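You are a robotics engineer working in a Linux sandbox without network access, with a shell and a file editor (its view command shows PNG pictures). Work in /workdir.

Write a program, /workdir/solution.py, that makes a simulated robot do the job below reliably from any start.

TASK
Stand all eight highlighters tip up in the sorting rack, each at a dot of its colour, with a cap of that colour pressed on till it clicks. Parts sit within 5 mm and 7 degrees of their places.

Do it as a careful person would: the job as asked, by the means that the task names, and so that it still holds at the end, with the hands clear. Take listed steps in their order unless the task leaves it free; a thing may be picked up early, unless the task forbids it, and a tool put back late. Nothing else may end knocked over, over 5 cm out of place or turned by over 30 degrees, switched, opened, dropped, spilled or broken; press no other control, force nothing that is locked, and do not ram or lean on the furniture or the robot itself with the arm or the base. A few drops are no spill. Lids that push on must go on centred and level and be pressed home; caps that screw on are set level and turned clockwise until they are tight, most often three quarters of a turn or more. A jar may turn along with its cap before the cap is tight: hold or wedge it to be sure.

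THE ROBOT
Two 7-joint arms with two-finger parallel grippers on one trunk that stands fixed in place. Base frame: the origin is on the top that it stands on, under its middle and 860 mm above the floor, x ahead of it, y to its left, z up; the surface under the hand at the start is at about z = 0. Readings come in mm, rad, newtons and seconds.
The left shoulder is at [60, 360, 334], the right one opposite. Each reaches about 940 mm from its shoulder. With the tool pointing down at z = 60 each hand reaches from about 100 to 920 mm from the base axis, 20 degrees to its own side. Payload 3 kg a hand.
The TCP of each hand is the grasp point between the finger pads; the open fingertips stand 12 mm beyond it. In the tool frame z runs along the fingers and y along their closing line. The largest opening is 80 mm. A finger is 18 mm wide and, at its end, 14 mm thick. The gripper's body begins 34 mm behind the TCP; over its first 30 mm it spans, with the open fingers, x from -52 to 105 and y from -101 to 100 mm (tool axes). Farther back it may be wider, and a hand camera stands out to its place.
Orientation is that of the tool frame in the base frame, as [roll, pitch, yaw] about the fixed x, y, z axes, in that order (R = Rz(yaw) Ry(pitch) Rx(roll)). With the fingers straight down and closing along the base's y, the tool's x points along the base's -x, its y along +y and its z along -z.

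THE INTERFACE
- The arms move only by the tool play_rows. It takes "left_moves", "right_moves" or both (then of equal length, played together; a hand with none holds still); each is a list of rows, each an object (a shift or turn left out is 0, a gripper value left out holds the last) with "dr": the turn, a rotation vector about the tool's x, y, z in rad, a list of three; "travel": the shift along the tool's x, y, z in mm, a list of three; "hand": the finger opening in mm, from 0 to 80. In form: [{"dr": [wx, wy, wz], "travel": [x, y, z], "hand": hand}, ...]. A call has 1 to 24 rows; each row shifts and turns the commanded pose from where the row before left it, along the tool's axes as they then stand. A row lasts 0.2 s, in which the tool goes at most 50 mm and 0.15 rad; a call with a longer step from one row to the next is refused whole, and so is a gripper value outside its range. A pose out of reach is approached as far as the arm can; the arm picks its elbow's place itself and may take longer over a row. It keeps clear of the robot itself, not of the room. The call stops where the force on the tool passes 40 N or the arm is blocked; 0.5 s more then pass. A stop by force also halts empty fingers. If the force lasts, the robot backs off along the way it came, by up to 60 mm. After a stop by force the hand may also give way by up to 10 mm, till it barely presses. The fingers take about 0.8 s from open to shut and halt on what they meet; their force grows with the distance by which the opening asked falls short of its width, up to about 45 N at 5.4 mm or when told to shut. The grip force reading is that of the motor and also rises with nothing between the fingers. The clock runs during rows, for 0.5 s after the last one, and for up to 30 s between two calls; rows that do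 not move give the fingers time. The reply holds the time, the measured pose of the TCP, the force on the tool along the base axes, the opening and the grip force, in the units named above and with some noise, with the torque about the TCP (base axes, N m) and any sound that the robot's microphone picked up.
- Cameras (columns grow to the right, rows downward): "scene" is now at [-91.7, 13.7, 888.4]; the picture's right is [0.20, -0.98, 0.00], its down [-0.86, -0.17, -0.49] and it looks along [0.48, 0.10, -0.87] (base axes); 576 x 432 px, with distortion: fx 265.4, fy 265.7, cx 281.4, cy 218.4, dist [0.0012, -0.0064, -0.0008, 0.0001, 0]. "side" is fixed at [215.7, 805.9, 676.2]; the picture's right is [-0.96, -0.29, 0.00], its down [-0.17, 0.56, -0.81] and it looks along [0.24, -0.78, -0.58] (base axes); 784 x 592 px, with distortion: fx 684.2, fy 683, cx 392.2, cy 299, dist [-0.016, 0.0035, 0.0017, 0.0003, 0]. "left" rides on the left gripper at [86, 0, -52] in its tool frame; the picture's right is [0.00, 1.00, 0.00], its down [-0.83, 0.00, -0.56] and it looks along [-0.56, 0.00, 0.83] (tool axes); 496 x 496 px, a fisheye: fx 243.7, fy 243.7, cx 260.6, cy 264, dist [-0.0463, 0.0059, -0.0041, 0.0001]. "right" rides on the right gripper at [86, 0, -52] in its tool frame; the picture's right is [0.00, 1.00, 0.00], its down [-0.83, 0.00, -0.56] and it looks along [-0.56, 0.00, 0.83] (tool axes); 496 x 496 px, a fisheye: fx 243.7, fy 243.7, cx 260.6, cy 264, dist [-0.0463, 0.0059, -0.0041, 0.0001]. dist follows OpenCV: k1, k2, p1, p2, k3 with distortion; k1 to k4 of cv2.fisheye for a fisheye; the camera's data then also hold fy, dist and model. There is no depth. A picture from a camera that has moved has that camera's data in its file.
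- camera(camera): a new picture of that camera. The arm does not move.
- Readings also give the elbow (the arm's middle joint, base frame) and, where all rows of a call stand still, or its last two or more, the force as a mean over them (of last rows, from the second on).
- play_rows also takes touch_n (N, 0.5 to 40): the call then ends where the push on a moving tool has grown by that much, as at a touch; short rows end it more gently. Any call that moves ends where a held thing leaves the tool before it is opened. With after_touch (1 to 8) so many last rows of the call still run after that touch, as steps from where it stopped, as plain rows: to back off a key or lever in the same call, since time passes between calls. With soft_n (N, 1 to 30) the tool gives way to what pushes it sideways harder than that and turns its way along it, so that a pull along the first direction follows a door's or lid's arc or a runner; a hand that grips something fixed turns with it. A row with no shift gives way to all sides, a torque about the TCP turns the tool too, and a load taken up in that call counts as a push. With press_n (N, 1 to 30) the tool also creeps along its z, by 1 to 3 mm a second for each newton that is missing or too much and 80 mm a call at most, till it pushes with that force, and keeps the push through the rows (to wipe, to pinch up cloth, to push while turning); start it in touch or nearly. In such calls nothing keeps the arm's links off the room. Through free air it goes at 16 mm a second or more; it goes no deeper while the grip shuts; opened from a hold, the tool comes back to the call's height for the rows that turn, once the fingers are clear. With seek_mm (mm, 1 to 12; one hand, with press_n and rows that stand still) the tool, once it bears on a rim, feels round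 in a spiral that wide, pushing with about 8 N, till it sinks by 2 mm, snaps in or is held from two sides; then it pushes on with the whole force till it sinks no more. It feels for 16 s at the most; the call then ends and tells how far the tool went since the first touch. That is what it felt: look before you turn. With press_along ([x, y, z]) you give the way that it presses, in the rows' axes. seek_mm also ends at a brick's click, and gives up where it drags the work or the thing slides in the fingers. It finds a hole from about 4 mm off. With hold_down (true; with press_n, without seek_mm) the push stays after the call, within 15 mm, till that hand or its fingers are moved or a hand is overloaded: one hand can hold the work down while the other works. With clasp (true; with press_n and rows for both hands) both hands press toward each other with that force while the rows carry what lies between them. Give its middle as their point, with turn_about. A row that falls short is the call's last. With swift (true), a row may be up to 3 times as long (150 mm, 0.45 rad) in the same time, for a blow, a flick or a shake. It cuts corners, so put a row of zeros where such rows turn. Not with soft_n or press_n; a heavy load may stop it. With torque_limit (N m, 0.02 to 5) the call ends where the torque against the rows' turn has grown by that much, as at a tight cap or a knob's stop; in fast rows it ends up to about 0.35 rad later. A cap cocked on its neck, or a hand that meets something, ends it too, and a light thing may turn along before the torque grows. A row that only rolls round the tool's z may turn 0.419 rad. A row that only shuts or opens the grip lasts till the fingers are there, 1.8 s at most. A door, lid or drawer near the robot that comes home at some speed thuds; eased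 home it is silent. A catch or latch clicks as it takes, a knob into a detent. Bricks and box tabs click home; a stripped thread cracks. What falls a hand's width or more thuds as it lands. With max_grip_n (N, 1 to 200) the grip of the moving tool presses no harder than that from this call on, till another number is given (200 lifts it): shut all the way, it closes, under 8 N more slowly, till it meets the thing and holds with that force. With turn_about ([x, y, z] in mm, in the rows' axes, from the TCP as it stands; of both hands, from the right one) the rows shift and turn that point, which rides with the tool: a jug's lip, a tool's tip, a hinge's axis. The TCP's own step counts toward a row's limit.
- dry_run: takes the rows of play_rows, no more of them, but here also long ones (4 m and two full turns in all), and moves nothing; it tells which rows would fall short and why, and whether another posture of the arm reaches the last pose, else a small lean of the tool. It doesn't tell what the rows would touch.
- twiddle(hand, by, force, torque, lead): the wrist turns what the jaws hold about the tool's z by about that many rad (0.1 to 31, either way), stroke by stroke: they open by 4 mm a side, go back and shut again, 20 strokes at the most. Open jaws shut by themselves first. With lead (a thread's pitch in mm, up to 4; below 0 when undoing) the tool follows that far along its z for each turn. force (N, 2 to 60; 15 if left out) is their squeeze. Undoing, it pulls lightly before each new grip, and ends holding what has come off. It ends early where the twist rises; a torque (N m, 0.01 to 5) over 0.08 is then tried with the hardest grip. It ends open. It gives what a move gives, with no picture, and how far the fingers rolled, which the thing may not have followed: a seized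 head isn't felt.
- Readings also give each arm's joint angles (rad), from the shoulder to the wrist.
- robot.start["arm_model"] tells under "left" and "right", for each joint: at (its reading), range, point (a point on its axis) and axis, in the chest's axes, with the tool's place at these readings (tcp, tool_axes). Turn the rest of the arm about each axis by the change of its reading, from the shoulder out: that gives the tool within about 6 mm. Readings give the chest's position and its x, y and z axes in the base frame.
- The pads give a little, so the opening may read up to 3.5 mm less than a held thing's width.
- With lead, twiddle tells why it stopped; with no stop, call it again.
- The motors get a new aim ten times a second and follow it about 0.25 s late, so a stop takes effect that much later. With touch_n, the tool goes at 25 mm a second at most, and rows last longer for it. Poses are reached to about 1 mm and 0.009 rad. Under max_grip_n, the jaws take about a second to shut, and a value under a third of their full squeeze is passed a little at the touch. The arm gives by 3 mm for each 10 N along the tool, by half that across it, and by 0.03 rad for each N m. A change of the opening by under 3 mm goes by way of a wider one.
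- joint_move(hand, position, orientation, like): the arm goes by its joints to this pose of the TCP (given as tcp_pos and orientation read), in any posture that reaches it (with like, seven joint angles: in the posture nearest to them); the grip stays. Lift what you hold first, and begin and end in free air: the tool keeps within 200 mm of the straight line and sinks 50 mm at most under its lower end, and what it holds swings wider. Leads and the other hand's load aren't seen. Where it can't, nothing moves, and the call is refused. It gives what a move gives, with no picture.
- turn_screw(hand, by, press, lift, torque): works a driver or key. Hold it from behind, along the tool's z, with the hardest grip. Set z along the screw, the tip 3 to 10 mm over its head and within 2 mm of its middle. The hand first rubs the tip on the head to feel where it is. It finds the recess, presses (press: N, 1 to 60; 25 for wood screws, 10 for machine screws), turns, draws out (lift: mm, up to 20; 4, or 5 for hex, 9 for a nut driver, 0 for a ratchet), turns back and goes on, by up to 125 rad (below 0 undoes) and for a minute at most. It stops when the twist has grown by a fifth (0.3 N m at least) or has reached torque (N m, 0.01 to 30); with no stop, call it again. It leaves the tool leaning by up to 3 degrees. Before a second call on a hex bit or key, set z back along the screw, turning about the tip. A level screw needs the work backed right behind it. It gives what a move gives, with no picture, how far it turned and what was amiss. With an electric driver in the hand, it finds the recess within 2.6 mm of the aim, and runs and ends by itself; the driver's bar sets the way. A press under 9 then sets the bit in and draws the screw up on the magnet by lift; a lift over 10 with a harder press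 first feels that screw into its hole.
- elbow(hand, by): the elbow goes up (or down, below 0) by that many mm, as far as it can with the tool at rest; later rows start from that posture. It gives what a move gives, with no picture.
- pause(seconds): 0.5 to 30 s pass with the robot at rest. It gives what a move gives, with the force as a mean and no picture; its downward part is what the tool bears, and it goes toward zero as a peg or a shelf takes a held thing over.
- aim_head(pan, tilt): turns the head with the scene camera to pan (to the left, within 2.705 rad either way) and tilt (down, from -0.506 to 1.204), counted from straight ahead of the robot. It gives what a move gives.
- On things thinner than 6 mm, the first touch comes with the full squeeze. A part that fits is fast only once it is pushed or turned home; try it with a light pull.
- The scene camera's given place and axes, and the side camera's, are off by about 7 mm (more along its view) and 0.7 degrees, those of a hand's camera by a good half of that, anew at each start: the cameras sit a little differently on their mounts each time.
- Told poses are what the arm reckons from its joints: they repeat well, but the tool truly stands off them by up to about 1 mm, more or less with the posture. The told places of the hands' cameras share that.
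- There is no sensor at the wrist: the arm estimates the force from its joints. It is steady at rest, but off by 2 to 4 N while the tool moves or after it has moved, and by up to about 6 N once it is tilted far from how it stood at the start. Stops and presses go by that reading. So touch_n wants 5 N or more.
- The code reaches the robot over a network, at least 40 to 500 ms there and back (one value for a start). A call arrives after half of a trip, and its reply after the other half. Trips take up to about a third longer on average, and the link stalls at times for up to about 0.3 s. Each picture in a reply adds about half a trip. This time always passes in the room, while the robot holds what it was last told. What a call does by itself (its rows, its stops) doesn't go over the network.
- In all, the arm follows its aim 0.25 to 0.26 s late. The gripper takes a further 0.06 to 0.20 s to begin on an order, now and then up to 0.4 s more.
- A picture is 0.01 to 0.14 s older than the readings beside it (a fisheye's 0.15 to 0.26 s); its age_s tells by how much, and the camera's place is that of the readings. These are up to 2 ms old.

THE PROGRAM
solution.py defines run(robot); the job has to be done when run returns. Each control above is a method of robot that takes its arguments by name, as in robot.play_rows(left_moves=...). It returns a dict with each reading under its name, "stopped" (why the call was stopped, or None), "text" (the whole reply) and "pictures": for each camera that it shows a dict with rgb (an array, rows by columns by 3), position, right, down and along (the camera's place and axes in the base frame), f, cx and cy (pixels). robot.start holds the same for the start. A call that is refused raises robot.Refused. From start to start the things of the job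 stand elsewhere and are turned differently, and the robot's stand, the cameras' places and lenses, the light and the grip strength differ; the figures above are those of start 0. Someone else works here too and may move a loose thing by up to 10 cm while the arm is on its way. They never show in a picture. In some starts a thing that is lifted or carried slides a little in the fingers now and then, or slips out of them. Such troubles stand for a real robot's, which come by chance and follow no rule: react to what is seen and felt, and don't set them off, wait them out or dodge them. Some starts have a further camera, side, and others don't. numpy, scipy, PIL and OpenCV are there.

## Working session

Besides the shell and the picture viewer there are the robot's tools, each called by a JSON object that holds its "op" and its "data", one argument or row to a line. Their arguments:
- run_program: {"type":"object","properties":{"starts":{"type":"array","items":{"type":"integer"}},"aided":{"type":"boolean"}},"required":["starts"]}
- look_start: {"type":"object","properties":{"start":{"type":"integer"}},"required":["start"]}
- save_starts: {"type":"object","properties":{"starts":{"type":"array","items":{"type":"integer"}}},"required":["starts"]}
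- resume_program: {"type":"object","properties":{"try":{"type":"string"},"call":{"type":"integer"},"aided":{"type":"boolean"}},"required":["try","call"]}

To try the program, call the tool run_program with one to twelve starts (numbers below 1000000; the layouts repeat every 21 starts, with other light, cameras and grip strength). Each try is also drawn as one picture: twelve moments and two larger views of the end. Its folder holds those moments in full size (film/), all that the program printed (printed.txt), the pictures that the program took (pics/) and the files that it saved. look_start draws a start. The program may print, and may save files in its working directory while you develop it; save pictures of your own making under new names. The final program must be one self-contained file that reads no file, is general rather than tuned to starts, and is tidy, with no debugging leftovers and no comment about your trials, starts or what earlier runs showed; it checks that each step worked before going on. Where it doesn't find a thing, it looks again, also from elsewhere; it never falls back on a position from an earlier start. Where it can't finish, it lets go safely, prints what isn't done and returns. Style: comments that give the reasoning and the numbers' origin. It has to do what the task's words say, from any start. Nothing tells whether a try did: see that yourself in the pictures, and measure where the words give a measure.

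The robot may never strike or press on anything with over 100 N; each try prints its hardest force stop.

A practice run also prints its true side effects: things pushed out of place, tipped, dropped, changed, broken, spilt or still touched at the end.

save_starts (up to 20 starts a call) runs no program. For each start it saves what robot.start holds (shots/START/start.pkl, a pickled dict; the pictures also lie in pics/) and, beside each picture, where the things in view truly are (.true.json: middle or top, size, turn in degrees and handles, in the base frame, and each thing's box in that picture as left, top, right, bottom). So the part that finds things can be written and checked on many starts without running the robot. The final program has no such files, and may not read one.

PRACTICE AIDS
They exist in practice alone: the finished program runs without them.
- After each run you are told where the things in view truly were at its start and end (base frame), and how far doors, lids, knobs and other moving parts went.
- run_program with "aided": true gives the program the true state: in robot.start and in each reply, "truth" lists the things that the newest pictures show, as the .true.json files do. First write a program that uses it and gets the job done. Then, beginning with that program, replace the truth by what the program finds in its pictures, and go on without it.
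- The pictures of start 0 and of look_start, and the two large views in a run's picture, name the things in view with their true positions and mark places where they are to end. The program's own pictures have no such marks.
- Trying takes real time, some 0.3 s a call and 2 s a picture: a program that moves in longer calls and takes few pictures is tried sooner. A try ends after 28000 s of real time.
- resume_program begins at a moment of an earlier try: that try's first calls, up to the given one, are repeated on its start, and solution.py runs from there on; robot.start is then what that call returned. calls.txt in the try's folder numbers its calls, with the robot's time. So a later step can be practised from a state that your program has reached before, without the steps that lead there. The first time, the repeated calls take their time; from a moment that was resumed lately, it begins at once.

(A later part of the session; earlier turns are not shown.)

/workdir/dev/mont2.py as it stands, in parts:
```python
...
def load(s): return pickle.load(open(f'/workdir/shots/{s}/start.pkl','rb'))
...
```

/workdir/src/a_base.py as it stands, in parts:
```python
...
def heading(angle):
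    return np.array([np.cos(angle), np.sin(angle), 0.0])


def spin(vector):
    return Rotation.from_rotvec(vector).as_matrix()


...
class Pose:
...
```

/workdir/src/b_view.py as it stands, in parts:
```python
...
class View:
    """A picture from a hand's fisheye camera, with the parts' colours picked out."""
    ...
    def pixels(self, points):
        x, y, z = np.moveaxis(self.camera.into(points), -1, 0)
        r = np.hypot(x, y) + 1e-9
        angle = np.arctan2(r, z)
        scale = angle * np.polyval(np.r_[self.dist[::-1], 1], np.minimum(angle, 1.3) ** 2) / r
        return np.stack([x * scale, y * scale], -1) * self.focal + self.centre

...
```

View /workdir/view/a.png

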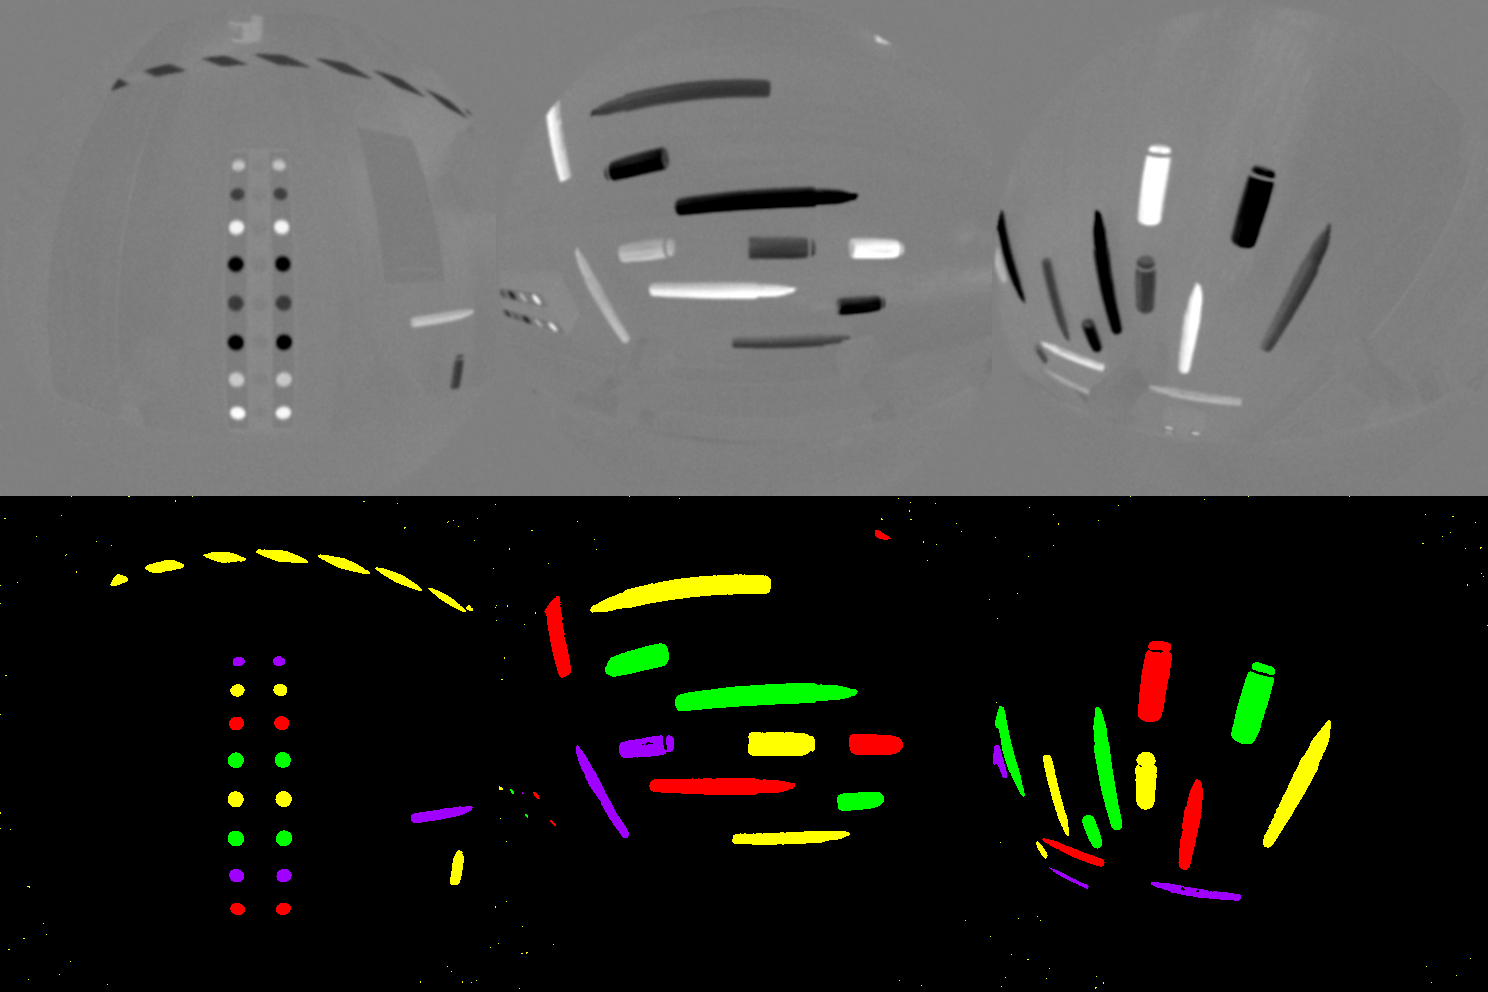

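```bash
cd /workdir; ls; ls dev src runs; cat src/a_base.py; cat src/b_view.py
```

```text
dev
pics
runs
shots
solution.py
src
start0
view
dev:
ba0.py
cal0.pkl
kin.py
mont.py
mont2.py
show.py
t1.py
t2.py
t3.py
t4.py
xlib.py

runs:
003_start0
004_start0
005_start0
006_start0
007_start0
008_start0
009_start0
010_start0

src:
a_base.py
b_view.py
"""Stand eight highlighters tip up in the sorting rack and click a cap onto each.

A part is gripped across its body from above, its top toward the hand's camera. A quarter turn of the
hand then stands it upright, with the camera looking down along it at the rack. The hand comes in along
the row of holes, so the rack is filled from its far end, pen and cap in turn: what already stands is
then always beyond the fingertips.

Lengths are in mm, angles in rad, and places in the base frame unless a comment says otherwise.
"""
from dataclasses import dataclass, replace
from itertools import combinations

import cv2
import numpy as np
from scipy.optimize import least_squares
from scipy.spatial.transform import Rotation

UP = np.array([0.0, 0.0, 1.0])
COLOURS = ("red", "yellow", "green", "purple")

# The rack, as measured with the hand's camera and by touch: a block with one row of holes and a
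# coloured dot on either side of each hole. Its half size takes in the foot that stands out around it.
HOLES = 8
PITCH = 34.0
DOT_OFFSET = 20.5
DOT_RADIUS = 7.5
RACK_TOP = 44.0
HOLE_FLOOR = 8.0
RACK_HALF = np.array([143.0, 36.0])

# The hand's camera in the tool's frame, from the robot's description; columns: right, down, along.
CAMERA_PLACE = np.array([86.0, 0.0, -52.0])
CAMERA_AXES = np.array([[0.0, -0.8275, -0.5615], [1.0, 0.0, 0.0], [0.0, -0.5615, 0.8275]])


# ---------------------------------------------------------------------------------------------- geometry

def unit(v):
    v = np.asarray(v, float)
    return v / np.linalg.norm(v, axis=-1, keepdims=True)


def heading(angle):
    return np.array([np.cos(angle), np.sin(angle), 0.0])


def spin(vector):
    return Rotation.from_rotvec(vector).as_matrix()


def frame(z, x):
    """The axes whose z is given and whose x is as near to the given one as it can be."""
    z = unit(z)
    x = unit(x - z * (np.asarray(x) @ z))
    return np.stack([x, np.cross(z, x), z], axis=1)


def apply(R, v):
    """Matrices times vectors, for stacks of either."""
    return np.einsum("...ij,...j->...i", R, v)


def angle_between(a, b):
    return float(np.arccos(np.clip(unit(a) @ unit(b), -1, 1)))


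def segment_distance(points, a, b):
    along = np.clip((points - a) @ (b - a) / ((b - a) @ (b - a)), 0, 1)
    return np.linalg.norm(points - a - along[..., None] * (b - a), axis=-1)


@dataclass(frozen=True, eq=False)
class Pose:
    p: np.ndarray
    R: np.ndarray

    def out(self, points):
        """From this frame to the one that it is given in."""
        return np.asarray(points, float) @ self.R.T + self.p

    def into(self, points):
        return (np.asarray(points, float) - self.p) @ self.R

    def shifted(self, by):
        return Pose(self.p + by, self.R)

    def inverse(self):
        return Pose(-self.R.T @ self.p, self.R.T)

    def __matmul__(self, other):
        return Pose(self.out(other.p), self.R @ other.R)


# ------------------------------------------------------------------------------------------------ vision

class View:
    """A picture from a hand's fisheye camera, with the parts' colours picked out."""

    def __init__(self, picture, tool, mount, gap):
        self.tool, self.camera, self.gap = tool, tool @ mount, gap
        self.focal = np.array([picture["f"], picture.get("fy", picture["f"])])
        self.centre = np.array([picture["cx"], picture["cy"]])
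        self.dist = picture["dist"]
        self.rgb = cv2.GaussianBlur(np.asarray(picture["rgb"], np.float32), (0, 0), 0.6)
        red, green, blue = np.moveaxis(self.rgb, 2, 0)
        self.light = red + green + blue

        # Wood, white, grey and black, in light or shadow, all lie in one plane of colour space. The
        # distance from that plane (the tint) is positive for red and purple, negative for yellow and
        # green, and a highlight does not change it. The plane is fitted anew for each colour cast.
        pixels = self.rgb[::6, ::6].reshape(-1, 3)
        pixels = pixels[(pixels.sum(1) > 120) & (pixels.max(1) < 245)]
        weights = np.array([0.55, 0.45])
        for tolerance in (0.06, 0.03, 0.02):
            plain = pixels[np.abs(pixels[:, ::2] @ weights - pixels[:, 1]) < tolerance * pixels[:, 1]]
            if len(plain) > 200:
                weights = np.linalg.lstsq(plain[:, ::2], plain[:, 1], rcond=None)[0]
        self.tint = (weights[0] * red + weights[1] * blue - green).astype(np.float32)

        # The limits lie at about 0.4 of each colour's own share of tint, clear of the rack's brown (0.04).
        share = self.tint / (self.light + 40)
        greens = (share < -0.10) & (green > 1.25 * red)
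        green_fringe = cv2.dilate(greens.astype(np.uint8), np.ones((5, 5), np.uint8)) > 0
        self.masks = {"red": (share > 0.095) & (red > 1.25 * blue),
                      "yellow": (share < -0.045) & (green > 1.25 * blue) & ~green_fringe,
                      "green": greens,
                      "purple": (share > 0.07) & (blue > red)}

    def pixels(self, points):
        x, y, z = np.moveaxis(self.camera.into(points), -1, 0)
        r = np.hypot(x, y) + 1e-9
        angle = np.arctan2(r, z)
        scale = angle * np.polyval(np.r_[self.dist[::-1], 1], np.minimum(angle, 1.3) ** 2) / r
        return np.stack([x * scale, y * scale], -1) * self.focal + self.centre

    def on_level(self, pixels, z):
        """Where the rays through the pixels meet the level z; far off for those that miss it."""
        flat = (pixels - self.centre) / self.focal
        r = np.linalg.norm(flat, axis=-1, keepdims=True) + 1e-9
        angle = r
        for _ in range(5):
            angle = r / np.polyval(np.r_[self.dist[::-1], 1], np.minimum(angle, 1.3) ** 2)
        rays = np.concatenate([flat / r * np.sin(angle), np.cos(angle)], -1) @ self.camera.R.T
        return self.camera.p + rays * (z - self.camera.p[2]) / np.minimum(rays[..., 2:], -1e-3)

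    def sample(self, image, pixels):
        grid = np.asarray(pixels, np.float32).reshape(-1, pixels.shape[-2], 2)
        return cv2.remap(image.astype(np.float32), grid, None, cv2.INTER_LINEAR).reshape(pixels.shape[:-1])

    def tint_of(self, colour):
        return self.tint if colour in ("red", "purple") else -self.tint

    def mm_per_pixel(self, point):
        return float(np.linalg.norm(point - self.camera.p) / self.focal[0])

    def blobs(self, colour, least):
        """The pixels of each patch of a colour; the closing joins what a black ring or lettering parts."""
        mask = cv2.morphologyEx(self.masks[colour].astype(np.uint8), cv2.MORPH_CLOSE, np.ones((3, 3), np.uint8))
        count, labels, stats, _ = cv2.connectedComponentsWithStats(mask)
        for i in range(1, count):
            left, top, width, height, area = stats[i]
            if area >= least:
                rows, columns = np.nonzero(labels[top:top + height, left:left + width] == i)
                yield np.stack([columns + left, rows + top], 1).astype(float)
```

```bash
cd /workdir; cat dev/xlib.py; cat dev/kin.py; cat dev/t4.py; cat dev/show.py
```

```text
import numpy as np, cv2, pickle, time
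from scipy.spatial.transform import Rotation as Rot
def pose(r,h):
    return np.array(r[h+'_tcp_pos'],float), Rot.from_euler('xyz',r[h+'_orientation']).as_matrix()
def rows_to(p0,R0,p1,R1,step=45,ang=0.14,hand=None):
    w=Rot.from_matrix(R0.T@R1).as_rotvec()
    n=int(max(1,np.ceil(np.linalg.norm(p1-p0)/step),np.ceil(np.linalg.norm(w)/ang)))
    rows=[];R=R0
    for i in range(n):
        r={'dr':list(map(float,w/n)),'travel':list(map(float,R.T@(p1-p0)/n))}
        if hand is not None: r['hand']=float(hand)
        rows.append(r);R=R@Rot.from_rotvec(w/n).as_matrix()
    return rows
def frame(z,x):
    z=np.array(z,float);z/=np.linalg.norm(z);x=np.array(x,float);x-=z*(x@z);x/=np.linalg.norm(x)
    return np.stack([x,np.cross(z,x),z],1)
def down(yaw): return frame([0,0,-1],[np.cos(yaw),np.sin(yaw),0])
class B:
    def __init__(s,robot): s.robot=robot;s.r=robot.start;s.log=[]
    def go(s,h,p,R,hand=None,step=45,**k):
        p0,R0=pose(s.r,h)
        rows=rows_to(p0,R0,np.array(p,float),R,hand=hand,step=step)
        for i in range(0,len(rows),24):
            s.r=s.robot.play_rows(**{h+'_moves':rows[i:i+24]},**k)
            if s.r['stopped']: print('STOP',s.r['stopped']);break
        q,Q=pose(s.r,h)
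        print('go',h,np.round(p,1),'err',np.round(q-p,1),np.round(Rot.from_matrix(Q@R.T).as_rotvec(),3),'F',s.r[h+'_contact_force'],'gap',s.r[h+'_finger_gap'],'q',s.r[h+'_joint angles'],'t',s.r['clock'],list(s.r.get('pictures',{})))
        return s.r
    def look(s,c,tag=''):
        r=s.robot.camera(camera=c)
        d={k:v for k,v in s.r.items() if k not in('pictures','arm_model')}
        d['pic']=dict(r['pictures'][c]);d['cam']=c;d['tag']=tag
        if 'truth' in r:d['truth']=r['truth']
        s.log.append(d);return r
    def save(s,n='log.pkl'): pickle.dump(s.log,open(n,'wb'))
import numpy as np
def turn(axis, angle):
    """Rotation matrices about one unit axis, for an angle or an array of them."""
    x, y, z = axis
    K = np.array([[0, -z, y], [z, 0, -x], [-y, x, 0.0]])
    a = np.asarray(angle, float)[..., None, None]
    return np.eye(3) + np.sin(a) * K + (1 - np.cos(a)) * (K @ K)
def apply(R, v): return np.einsum('...ij,...j->...i', R, v)
def unit(v):
    v=np.asarray(v,float); return v/np.linalg.norm(v,axis=-1,keepdims=True)
def angle_about(axis, a, b):
    return np.arctan2(np.cross(a, b) @ axis, (a * b).sum(-1) - (a @ axis) * (b @ axis))
def two_turns(w1, w2, a, b, sign):
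    """Angles with turn(w1) turn(w2) a = b, for square axes; nan where there are none."""
    p, q = b @ w1, a @ w2
    with np.errstate(invalid='ignore'):
        s = sign * np.sqrt((a * a).sum(-1) - p * p - q * q)
    mid = p[..., None] * w1 + q[..., None] * w2 + s[..., None] * np.cross(w1, w2)
    return angle_about(w1, mid, b), angle_about(w2, a, mid)
class Kin:
    def __init__(s, start, h):
        m = start['arm_model'][h]
        C = np.array(start['chest axes'], float).T; c = np.array(start['chest position'], float)
        s.at = np.array(m['at']); s.axis = unit(np.array(m['axis']) @ C.T); s.point = np.array(m['point']) @ C.T + c
        s.lo, s.hi = np.array(m['range']).T
        s.tcp = C @ m['tcp'] + c; s.tool = C @ np.array(m['tool_axes']).T
    def links(s, q):
        q=np.asarray(q,float)
        R = np.broadcast_to(np.eye(3), q.shape[:-1] + (3, 3)); t = np.zeros(q.shape[:-1] + (3,)); out = []
        for i in range(7):
            E = turn(s.axis[i], q[..., i] - s.at[i])
            t = t + apply(R, s.point[i] - E @ s.point[i]); R = R @ E
            out.append((R, t))
        return out
    def fk(s, q):
        R, t = s.links(q)[-1]
        return R @ s.tcp + t, R @ s.tool
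    def ik(s, p, R, n=96):
        w, S, E, W = s.axis, s.point[1], s.point[3], s.point[4]
        d7 = np.linspace(s.lo[6], s.hi[6], n) - s.at[6]
        G = R @ s.tool.T; B = turn(w[6], -d7)
        wrist = (s.point[6] + B @ (W - s.point[6]) - s.tcp) @ G.T + p
        G = G @ B
        a, b = W - E, S - E
        with np.errstate(invalid='ignore'):
            bend = np.arccos((a @ a + b @ b - ((wrist - S) ** 2).sum(1)) / (2 * np.linalg.norm(a) * np.linalg.norm(b)))
        d4 = angle_about(w[3], a, b) - bend
        R4 = turn(w[3], d4)
        before = E + apply(R4.swapaxes(1, 2), b) - W
        after = apply(G.swapaxes(1, 2), S - wrist)
        out = []
        for s1 in (1, -1):
            d5, d6 = two_turns(w[4], w[5], after, before, s1)
            M = G @ (R4 @ turn(w[4], d5) @ turn(w[5], d6)).swapaxes(1, 2)
            for s2 in (1, -1):
                d1, d2 = two_turns(w[0], w[1], np.tile(w[2], (n, 1)), M @ w[2], s2)
                N = (turn(w[0], d1) @ turn(w[1], d2)).swapaxes(1, 2) @ M
                d3 = angle_about(w[2], w[1], N @ w[1])
                out.append(np.stack([d1, d2, d3, d4, d5, d6, d7], 1) + s.at)
        q = np.concatenate(out); mid = (s.lo + s.hi) / 2
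        q = (q - mid + np.pi) % (2 * np.pi) - np.pi + mid
        return q[((q >= s.lo) & (q <= s.hi)).all(1)]
def bestq(k,p,R,q0=None):
    q=k.ik(np.array(p,float),R,200)
    l=k.links(q);W=l[3][0]@k.point[4]+l[3][1];E=l[2][0]@k.point[3]+l[2][1];a6=l[4][0]@k.axis[5]
    low=np.minimum(W[:,2]-np.abs(a6[:,2])*80-55,E[:,2]-150)
    m=np.minimum(q-k.lo,k.hi-q).min(1)
    sc=np.minimum(m,0.5)+np.minimum(low-40,0)/50+E[:,2]/1e3-0.1*np.abs(q[:,2])
    return q[sc.argmax()]
def jm(b,k,h,p,R):
    q=bestq(k,p,R)
    b.r=b.robot.joint_move(hand=h,position=list(map(float,p)),orientation=list(map(float,Rot.from_matrix(R).as_euler('xyz'))),like=list(map(float,q)))
    a,Q=pose(b.r,h)
    print('jm',h,np.round(p,1),'err',np.round(a-p,1),np.round(Rot.from_matrix(Q@R.T).as_rotvec(),3),'F',b.r[h+'_contact_force'],'want',np.round(q,2),'q',b.r[h+'_joint angles'],'t',b.r['clock'],b.r['stopped'])
def tr(b,near):
    r=b.robot.camera(camera='side') if 0 else b.r
    for t in r.get('truth',[]):
        if np.linalg.norm(np.array(t['centre'])-near)<70:print('   truth',t)
def tail(b): print('   ',b.r['clock'],b.r['left_tcp_pos'],b.r['left_contact_force'],b.r['left_finger_gap'],repr(b.r['text'].split('head pan')[1][22:]),[k for k in b.r if not k.startswith(('left','right','chest','head'))])
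import numpy as np
def turn(axis, angle):
    """Rotation matrices about one unit axis, for an angle or an array of them."""
    x, y, z = axis
    K = np.array([[0, -z, y], [z, 0, -x], [-y, x, 0.0]])
    a = np.asarray(angle, float)[..., None, None]
    return np.eye(3) + np.sin(a) * K + (1 - np.cos(a)) * (K @ K)
def apply(R, v): return np.einsum('...ij,...j->...i', R, v)
def unit(v):
    v=np.asarray(v,float); return v/np.linalg.norm(v,axis=-1,keepdims=True)
def angle_about(axis, a, b):
    return np.arctan2(np.cross(a, b) @ axis, (a * b).sum(-1) - (a @ axis) * (b @ axis))
def two_turns(w1, w2, a, b, sign):
    """Angles with turn(w1) turn(w2) a = b, for square axes; nan where there are none."""
    p, q = b @ w1, a @ w2
    with np.errstate(invalid='ignore'):
        s = sign * np.sqrt((a * a).sum(-1) - p * p - q * q)
    mid = p[..., None] * w1 + q[..., None] * w2 + s[..., None] * np.cross(w1, w2)
    return angle_about(w1, mid, b), angle_about(w2, a, mid)
class Kin:
    def __init__(s, start, h):
        m = start['arm_model'][h]
        C = np.array(start['chest axes'], float).T; c = np.array(start['chest position'], float)
        s.at = np.array(m['at']); s.axis = unit(np.array(m['axis']) @ C.T); s.point = np.array(m['point']) @ C.T + c
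        s.lo, s.hi = np.array(m['range']).T
        s.tcp = C @ m['tcp'] + c; s.tool = C @ np.array(m['tool_axes']).T
    def links(s, q):
        q=np.asarray(q,float)
        R = np.broadcast_to(np.eye(3), q.shape[:-1] + (3, 3)); t = np.zeros(q.shape[:-1] + (3,)); out = []
        for i in range(7):
            E = turn(s.axis[i], q[..., i] - s.at[i])
            t = t + apply(R, s.point[i] - E @ s.point[i]); R = R @ E
            out.append((R, t))
        return out
    def fk(s, q):
        R, t = s.links(q)[-1]
        return R @ s.tcp + t, R @ s.tool
    def ik(s, p, R, n=96):
        w, S, E, W = s.axis, s.point[1], s.point[3], s.point[4]
        d7 = np.linspace(s.lo[6], s.hi[6], n) - s.at[6]
        G = R @ s.tool.T; B = turn(w[6], -d7)
        wrist = (s.point[6] + B @ (W - s.point[6]) - s.tcp) @ G.T + p
        G = G @ B
        a, b = W - E, S - E
        with np.errstate(invalid='ignore'):
            bend = np.arccos((a @ a + b @ b - ((wrist - S) ** 2).sum(1)) / (2 * np.linalg.norm(a) * np.linalg.norm(b)))
        d4 = angle_about(w[3], a, b) - bend
        R4 = turn(w[3], d4)
        before = E + apply(R4.swapaxes(1, 2), b) - W
        after = apply(G.swapaxes(1, 2), S - wrist)
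        out = []
        for s1 in (1, -1):
            d5, d6 = two_turns(w[4], w[5], after, before, s1)
            M = G @ (R4 @ turn(w[4], d5) @ turn(w[5], d6)).swapaxes(1, 2)
            for s2 in (1, -1):
                d1, d2 = two_turns(w[0], w[1], np.tile(w[2], (n, 1)), M @ w[2], s2)
                N = (turn(w[0], d1) @ turn(w[1], d2)).swapaxes(1, 2) @ M
                d3 = angle_about(w[2], w[1], N @ w[1])
                out.append(np.stack([d1, d2, d3, d4, d5, d6, d7], 1) + s.at)
        q = np.concatenate(out); mid = (s.lo + s.hi) / 2
        q = (q - mid + np.pi) % (2 * np.pi) - np.pi + mid
        return q[((q >= s.lo) & (q <= s.hi)).all(1)]
import sys,pickle;sys.path.insert(0,'/workdir/dev')
exec(open('src/a_base.py').read()+open('src/b_view.py').read())
np.set_printoptions(suppress=True,precision=3,linewidth=170)
L=pickle.load(open('runs/010_start0/log.pkl','rb'))
NOM=Pose(CAMERA_PLACE,CAMERA_AXES)
def tool(d,mode):
    h=d['cam'];T=Pose(np.array(d[h+'_tcp_pos']),Rotation.from_euler('xyz',d[h+'_orientation']).as_matrix())
    p=d['pic'];u,_,vt=np.linalg.svd(np.stack([p['right'],p['down'],p['along']],1));C=Pose(p['position'],u@vt)@NOM.inverse()
    return [T,C,Pose(T.p,C.R),Pose(C.p,T.R)][mode]
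def grid(x):
    a=heading(x[3]);b=np.cross(UP,a)
    return np.array([x[:3]+a*(i-3.5)*x[4]+b*s*x[5] for i in range(8) for s in(-1,1)])
x0=np.array([480,-150,44,np.pi/2,34,20.5]);G0=grid(x0)
for mode in range(4):
    obs=[]
    for d in L[:7]:
        v=View(d['pic'],tool(d,mode),NOM,80);o=[]
        for c in COLOURS:
            for b in v.blobs(c,15):
                P=v.on_level(b,44);m=P.mean(0)
                j=np.linalg.norm(G0-m,axis=1).argmin()
                if np.linalg.norm(G0[j]-m)<10 and np.all(np.ptp(P[:,:2],axis=0)>11) and np.all(np.ptp(P[:,:2],axis=0)<20): o.append((j,*b.mean(0)))
        obs.append((v,np.array(o)))
    def res(x,full=False):
        G=grid(x[:6]);out=[]
        for v,o in obs:
            v.camera=v.tool@NOM@Pose(x[9:12],spin(x[6:9]));out.append(v.pixels(G[o[:,0].astype(int)])-o[:,1:])
        return out if full else np.concatenate(out).ravel()
    r=least_squares(res,np.r_[x0,np.zeros(6)],loss='soft_l1',f_scale=.5)
    print(mode,r.x,np.std(r.fun).round(3),[len(o) for v,o in obs]);print('  ',[tuple(np.round(o.mean(0),2).tolist()) for o in res(r.x,True)], CAMERA_AXES@r.x[9:])
    if mode==0: pickle.dump(r.x,open('dev/cal0.pkl','wb'))
ims=[]
for i in(4,7,9):
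    v=View(L[i]['pic'],tool(L[i],0),NOM,80);o=np.zeros((496,496,3),'u1')
    for c,k in zip(COLOURS,[(255,0,0),(255,255,0),(0,255,0),(160,0,255)]):o[v.masks[c]]=k
    ims.append(np.vstack([cv2.cvtColor(np.clip(128+v.tint*1.5,0,255).astype('u1'),cv2.COLOR_GRAY2RGB),o]))
cv2.imwrite('view/a.png',np.hstack(ims)[...,::-1])
import sys,pickle,numpy as np,cv2
L=pickle.load(open(sys.argv[1],'rb'))
idx=eval(sys.argv[2]); sc=float(sys.argv[3]) if len(sys.argv)>3 else 1; nc=int(sys.argv[4]) if len(sys.argv)>4 else 3
ims=[]
for i in idx:
    im=L[i]['pic']['rgb']
    if im.shape[:2]!=(496,496):
        s=496/im.shape[1]; t=np.zeros((496,496,3),'u1'); r=cv2.resize(im,None,fx=s,fy=s,interpolation=cv2.INTER_AREA); t[:r.shape[0]]=r[:,:496]; im=t
    im=cv2.resize(im,None,fx=sc,fy=sc,interpolation=cv2.INTER_CUBIC)
    cv2.putText(im,f"{i} {L[i].get('tag','')}",(3,18),0,0.6,(255,255,0),1); ims.append(im)
while len(ims)%nc: ims.append(np.zeros_like(ims[0]))
cv2.imwrite('/workdir/view/a.png',np.vstack([np.hstack(ims[i:i+nc]) for i in range(0,len(ims),nc)])[...,::-1])
```

```bash
cd /workdir; python dev/show.py runs/010_start0/log.pkl "[0,4,7,8,9,10]" 1 3; cp view/a.png view/b.png; python dev/show.py runs/005_start0/log.pkl "[0,1,3,4,8,11]" 1 3
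```

```text
(no output)
```

View /workdir/view/b.png

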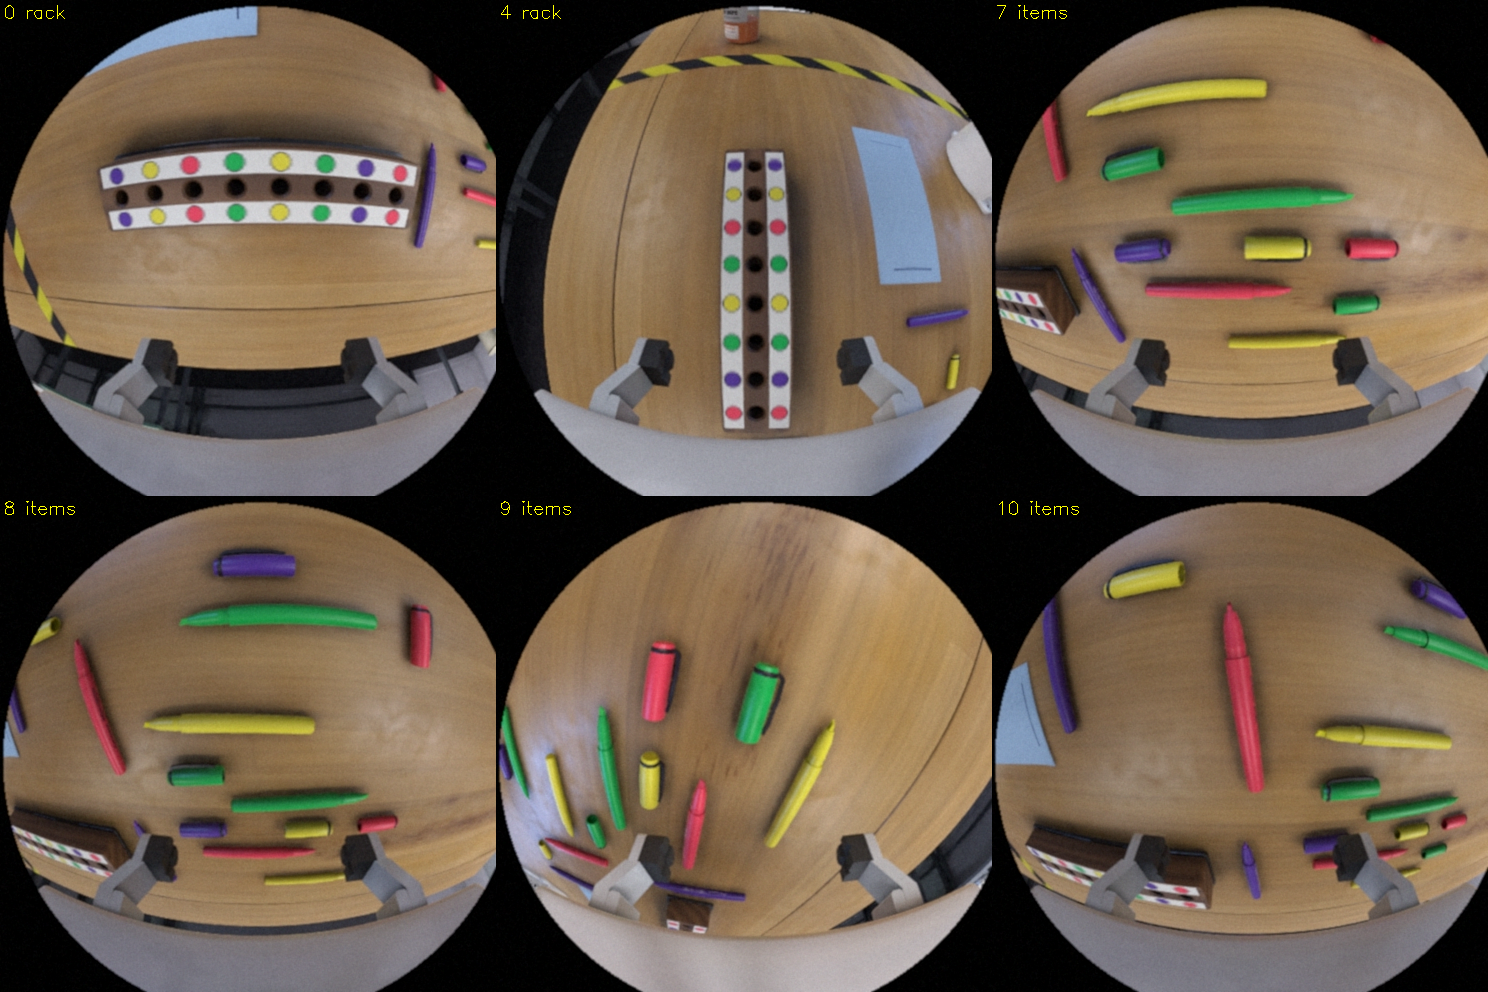

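View /workdir/view/a.png

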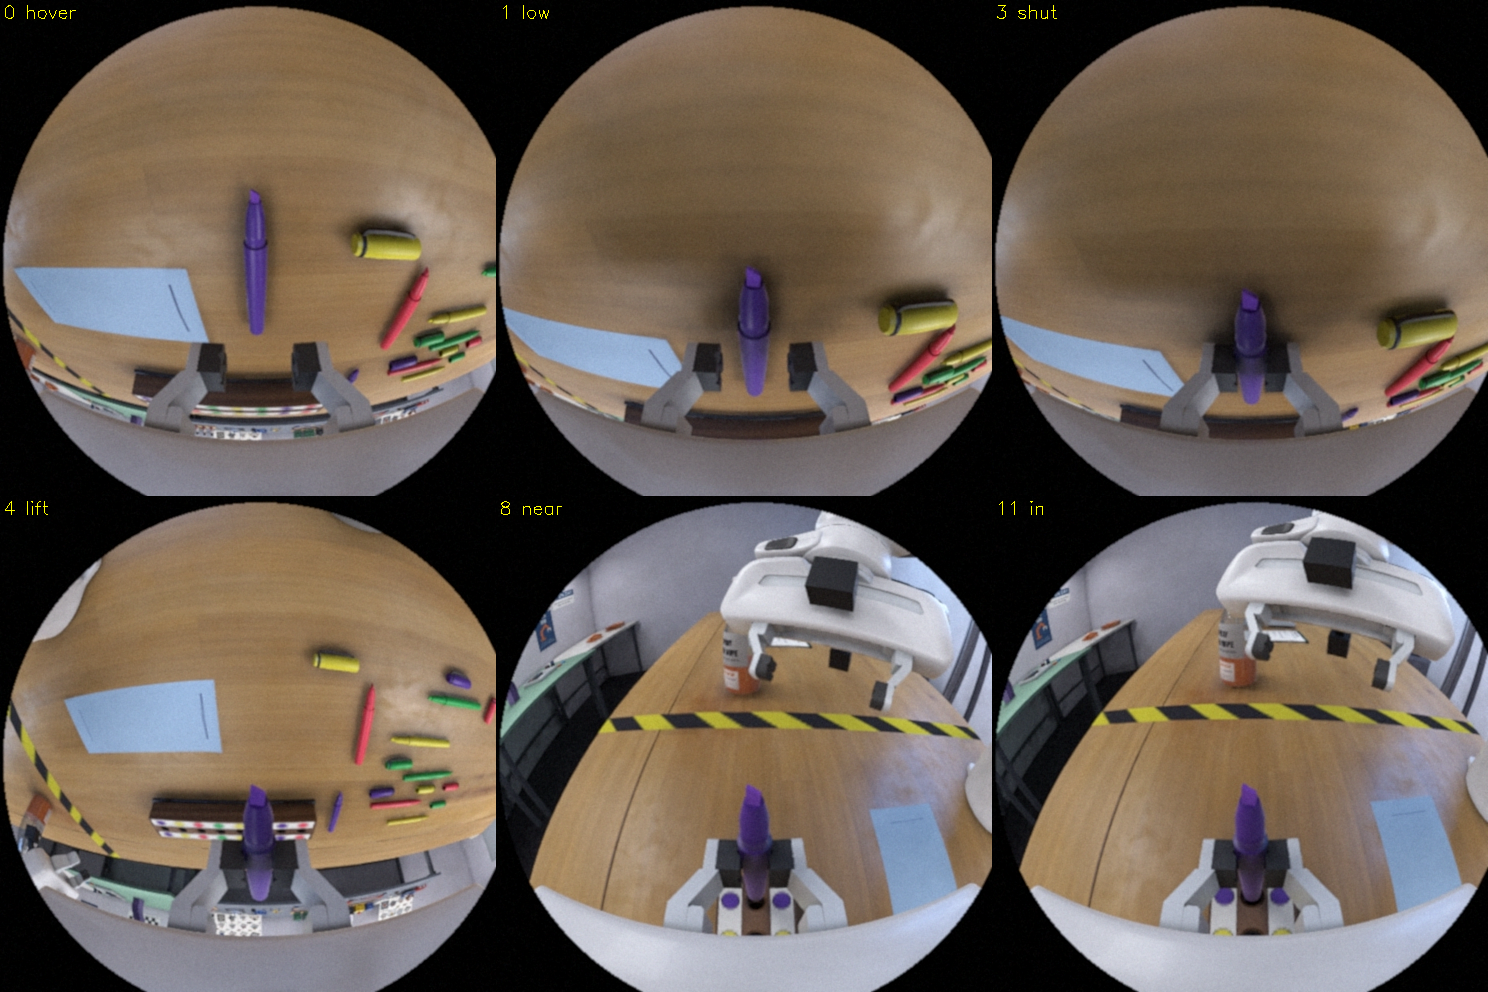

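View /workdir/start0/pics/000_scene.png

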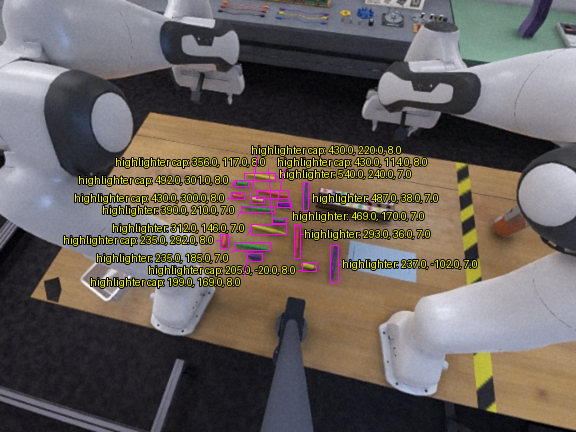

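```bash
cd /workdir; cat > dev/common.py <<'E'
import sys,pickle,glob,json,time
sys.path.insert(0,'/workdir/dev')
def load_src(g,upto='z'):
    for f in sorted(glob.glob('/workdir/src/*.py')):
        if f.split('/')[-1][0]<=upto: exec(compile(open(f).read(),f,'exec'),g)
E
cat > dev/t5.py <<'E'
from common import *
load_src(globals(),'b')
np.set_printoptions(suppress=True,precision=2,linewidth=170)
x=pickle.load(open('dev/cal0.pkl','rb'));print(x)
NOM=Pose(CAMERA_PLACE,CAMERA_AXES);M=NOM@Pose(x[9:12],spin(x[6:9]))
def view(d):
    h=d['cam'];T=Pose(np.array(d[h+'_tcp_pos']),Rotation.from_euler('xyz',d[h+'_orientation']).as_matrix())
    return View(d['pic'],T,M,d[h+'_finger_gap'])
L=pickle.load(open('runs/010_start0/log.pkl','rb'));L5=pickle.load(open('runs/005_start0/log.pkl','rb'));L7=pickle.load(open('runs/007_start0/log.pkl','rb'))
T=json.load(open('shots/0/pics/000_scene.true.json')) if 1 else 0
T=T if isinstance(T,list) else T['things']
for t in T: print({k:t[k] for k in t if k in('name','centre','size','turn','yaw','tilt')})
def rect(v,c,ang,z):
    a=heading(ang);b=np.cross(UP,a)
    s=np.arange(-75,75,0.1);t=np.arange(-16,16,0.1)
    P=np.array([c[0],c[1],z])+s[None,:,None]*a+t[:,None,None]*b
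    px=v.pixels(P).astype('f4')
    im=cv2.remap(np.asarray(v.raw),px,None,cv2.INTER_CUBIC)
    for k in range(-70,71,10): cv2.line(im,(750+k*10,0),(750+k*10,20 if k else 50),(255,255,255),1)
    for k in range(-15,16,5): cv2.line(im,(0,160+k*10),(20,160+k*10),(255,255,255),1)
    return im
def mk(d): v=view(d);v.raw=d['pic']['rgb'];return v
ims=[rect(mk(L5[0]),(237,-102),np.pi,7),rect(mk(L[10]),(293,36),np.pi,7),rect(mk(L[8]),(312,146),-np.pi/2,7),rect(mk(L7[1]),(199,169),-np.pi/2,8)]
cv2.imwrite('view/a.png',np.vstack(ims)[...,::-1])
E
python dev/t5.py; python dev/show.py runs/007_start0/log.pkl "[0,1,3,4,7,9,16,18]" 0.9 4 && cp view/a.png view/b.png;  python dev/t5.py >/dev/null
```

```text
[ 479.52 -150.56   44.15    1.57   34.04   20.52    0.01    0.      0.01    0.91   -3.29   -4.43]
{'name': 'highlighter', 'centre': [487.0, 38.0, 7.0], 'size': [14.0, 14.0, 129.0], 'yaw': -175.0, 'tilt': 90}
{'name': 'highlighter', 'centre': [312.0, 146.0, 7.0], 'size': [14.0, 14.0, 129.0], 'yaw': -2.0, 'tilt': 90}
{'name': 'highlighter', 'centre': [293.0, 36.0, 7.0], 'size': [14.0, 14.0, 129.0], 'yaw': -174.0, 'tilt': 90}
{'name': 'highlighter', 'centre': [390.0, 210.0, 7.0], 'size': [14.0, 14.0, 129.0], 'yaw': -176.0, 'tilt': 90}
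{'name': 'highlighter', 'centre': [540.0, 240.0, 7.0], 'size': [14.0, 14.0, 129.0], 'yaw': 90.0, 'tilt': 90}
{'name': 'highlighter', 'centre': [235.0, 185.0, 7.0], 'size': [14.0, 14.0, 129.0], 'yaw': 1.0, 'tilt': 90}
{'name': 'highlighter', 'centre': [237.0, -102.0, 7.0], 'size': [14.0, 14.0, 129.0], 'yaw': -90.0, 'tilt': 90}
{'name': 'highlighter', 'centre': [469.0, 170.0, 7.0], 'size': [14.0, 14.0, 129.0], 'yaw': 180.0, 'tilt': 90}
{'name': 'highlighter cap', 'centre': [430.0, 114.0, 8.0], 'size': [16.0, 20.0, 48.0], 'yaw': -172.0, 'tilt': 90}
{'name': 'highlighter cap', 'centre': [205.0, -20.0, 8.0], 'size': [16.0, 20.0, 48.0], 'yaw': 1.0, 'tilt': 90}
{'name': 'highlighter cap', 'centre': [235.0, 292.0, 8.0], 'size': [16.0, 20.0, 48.0], 'yaw': -81.0, 'tilt': 90}
{'name': 'highlighter cap', 'centre': [356.0, 117.0, 8.0], 'size': [16.0, 20.0, 48.0], 'yaw': 7.0, 'tilt': 90}
{'name': 'highlighter cap', 'centre': [430.0, 220.0, 8.0], 'size': [16.0, 20.0, 48.0], 'yaw': -177.0, 'tilt': 90}
{'name': 'highlighter cap', 'centre': [492.0, 301.0, 8.0], 'size': [16.0, 20.0, 48.0], 'yaw': -176.0, 'tilt': 90}
{'name': 'highlighter cap', 'centre': [199.0, 169.0, 8.0], 'size': [16.0, 20.0, 48.0], 'yaw': 3.0, 'tilt': 90}
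{'name': 'highlighter cap', 'centre': [430.0, 300.0, 8.0], 'size': [16.0, 20.0, 48.0], 'yaw': -177.0, 'tilt': 90}
```

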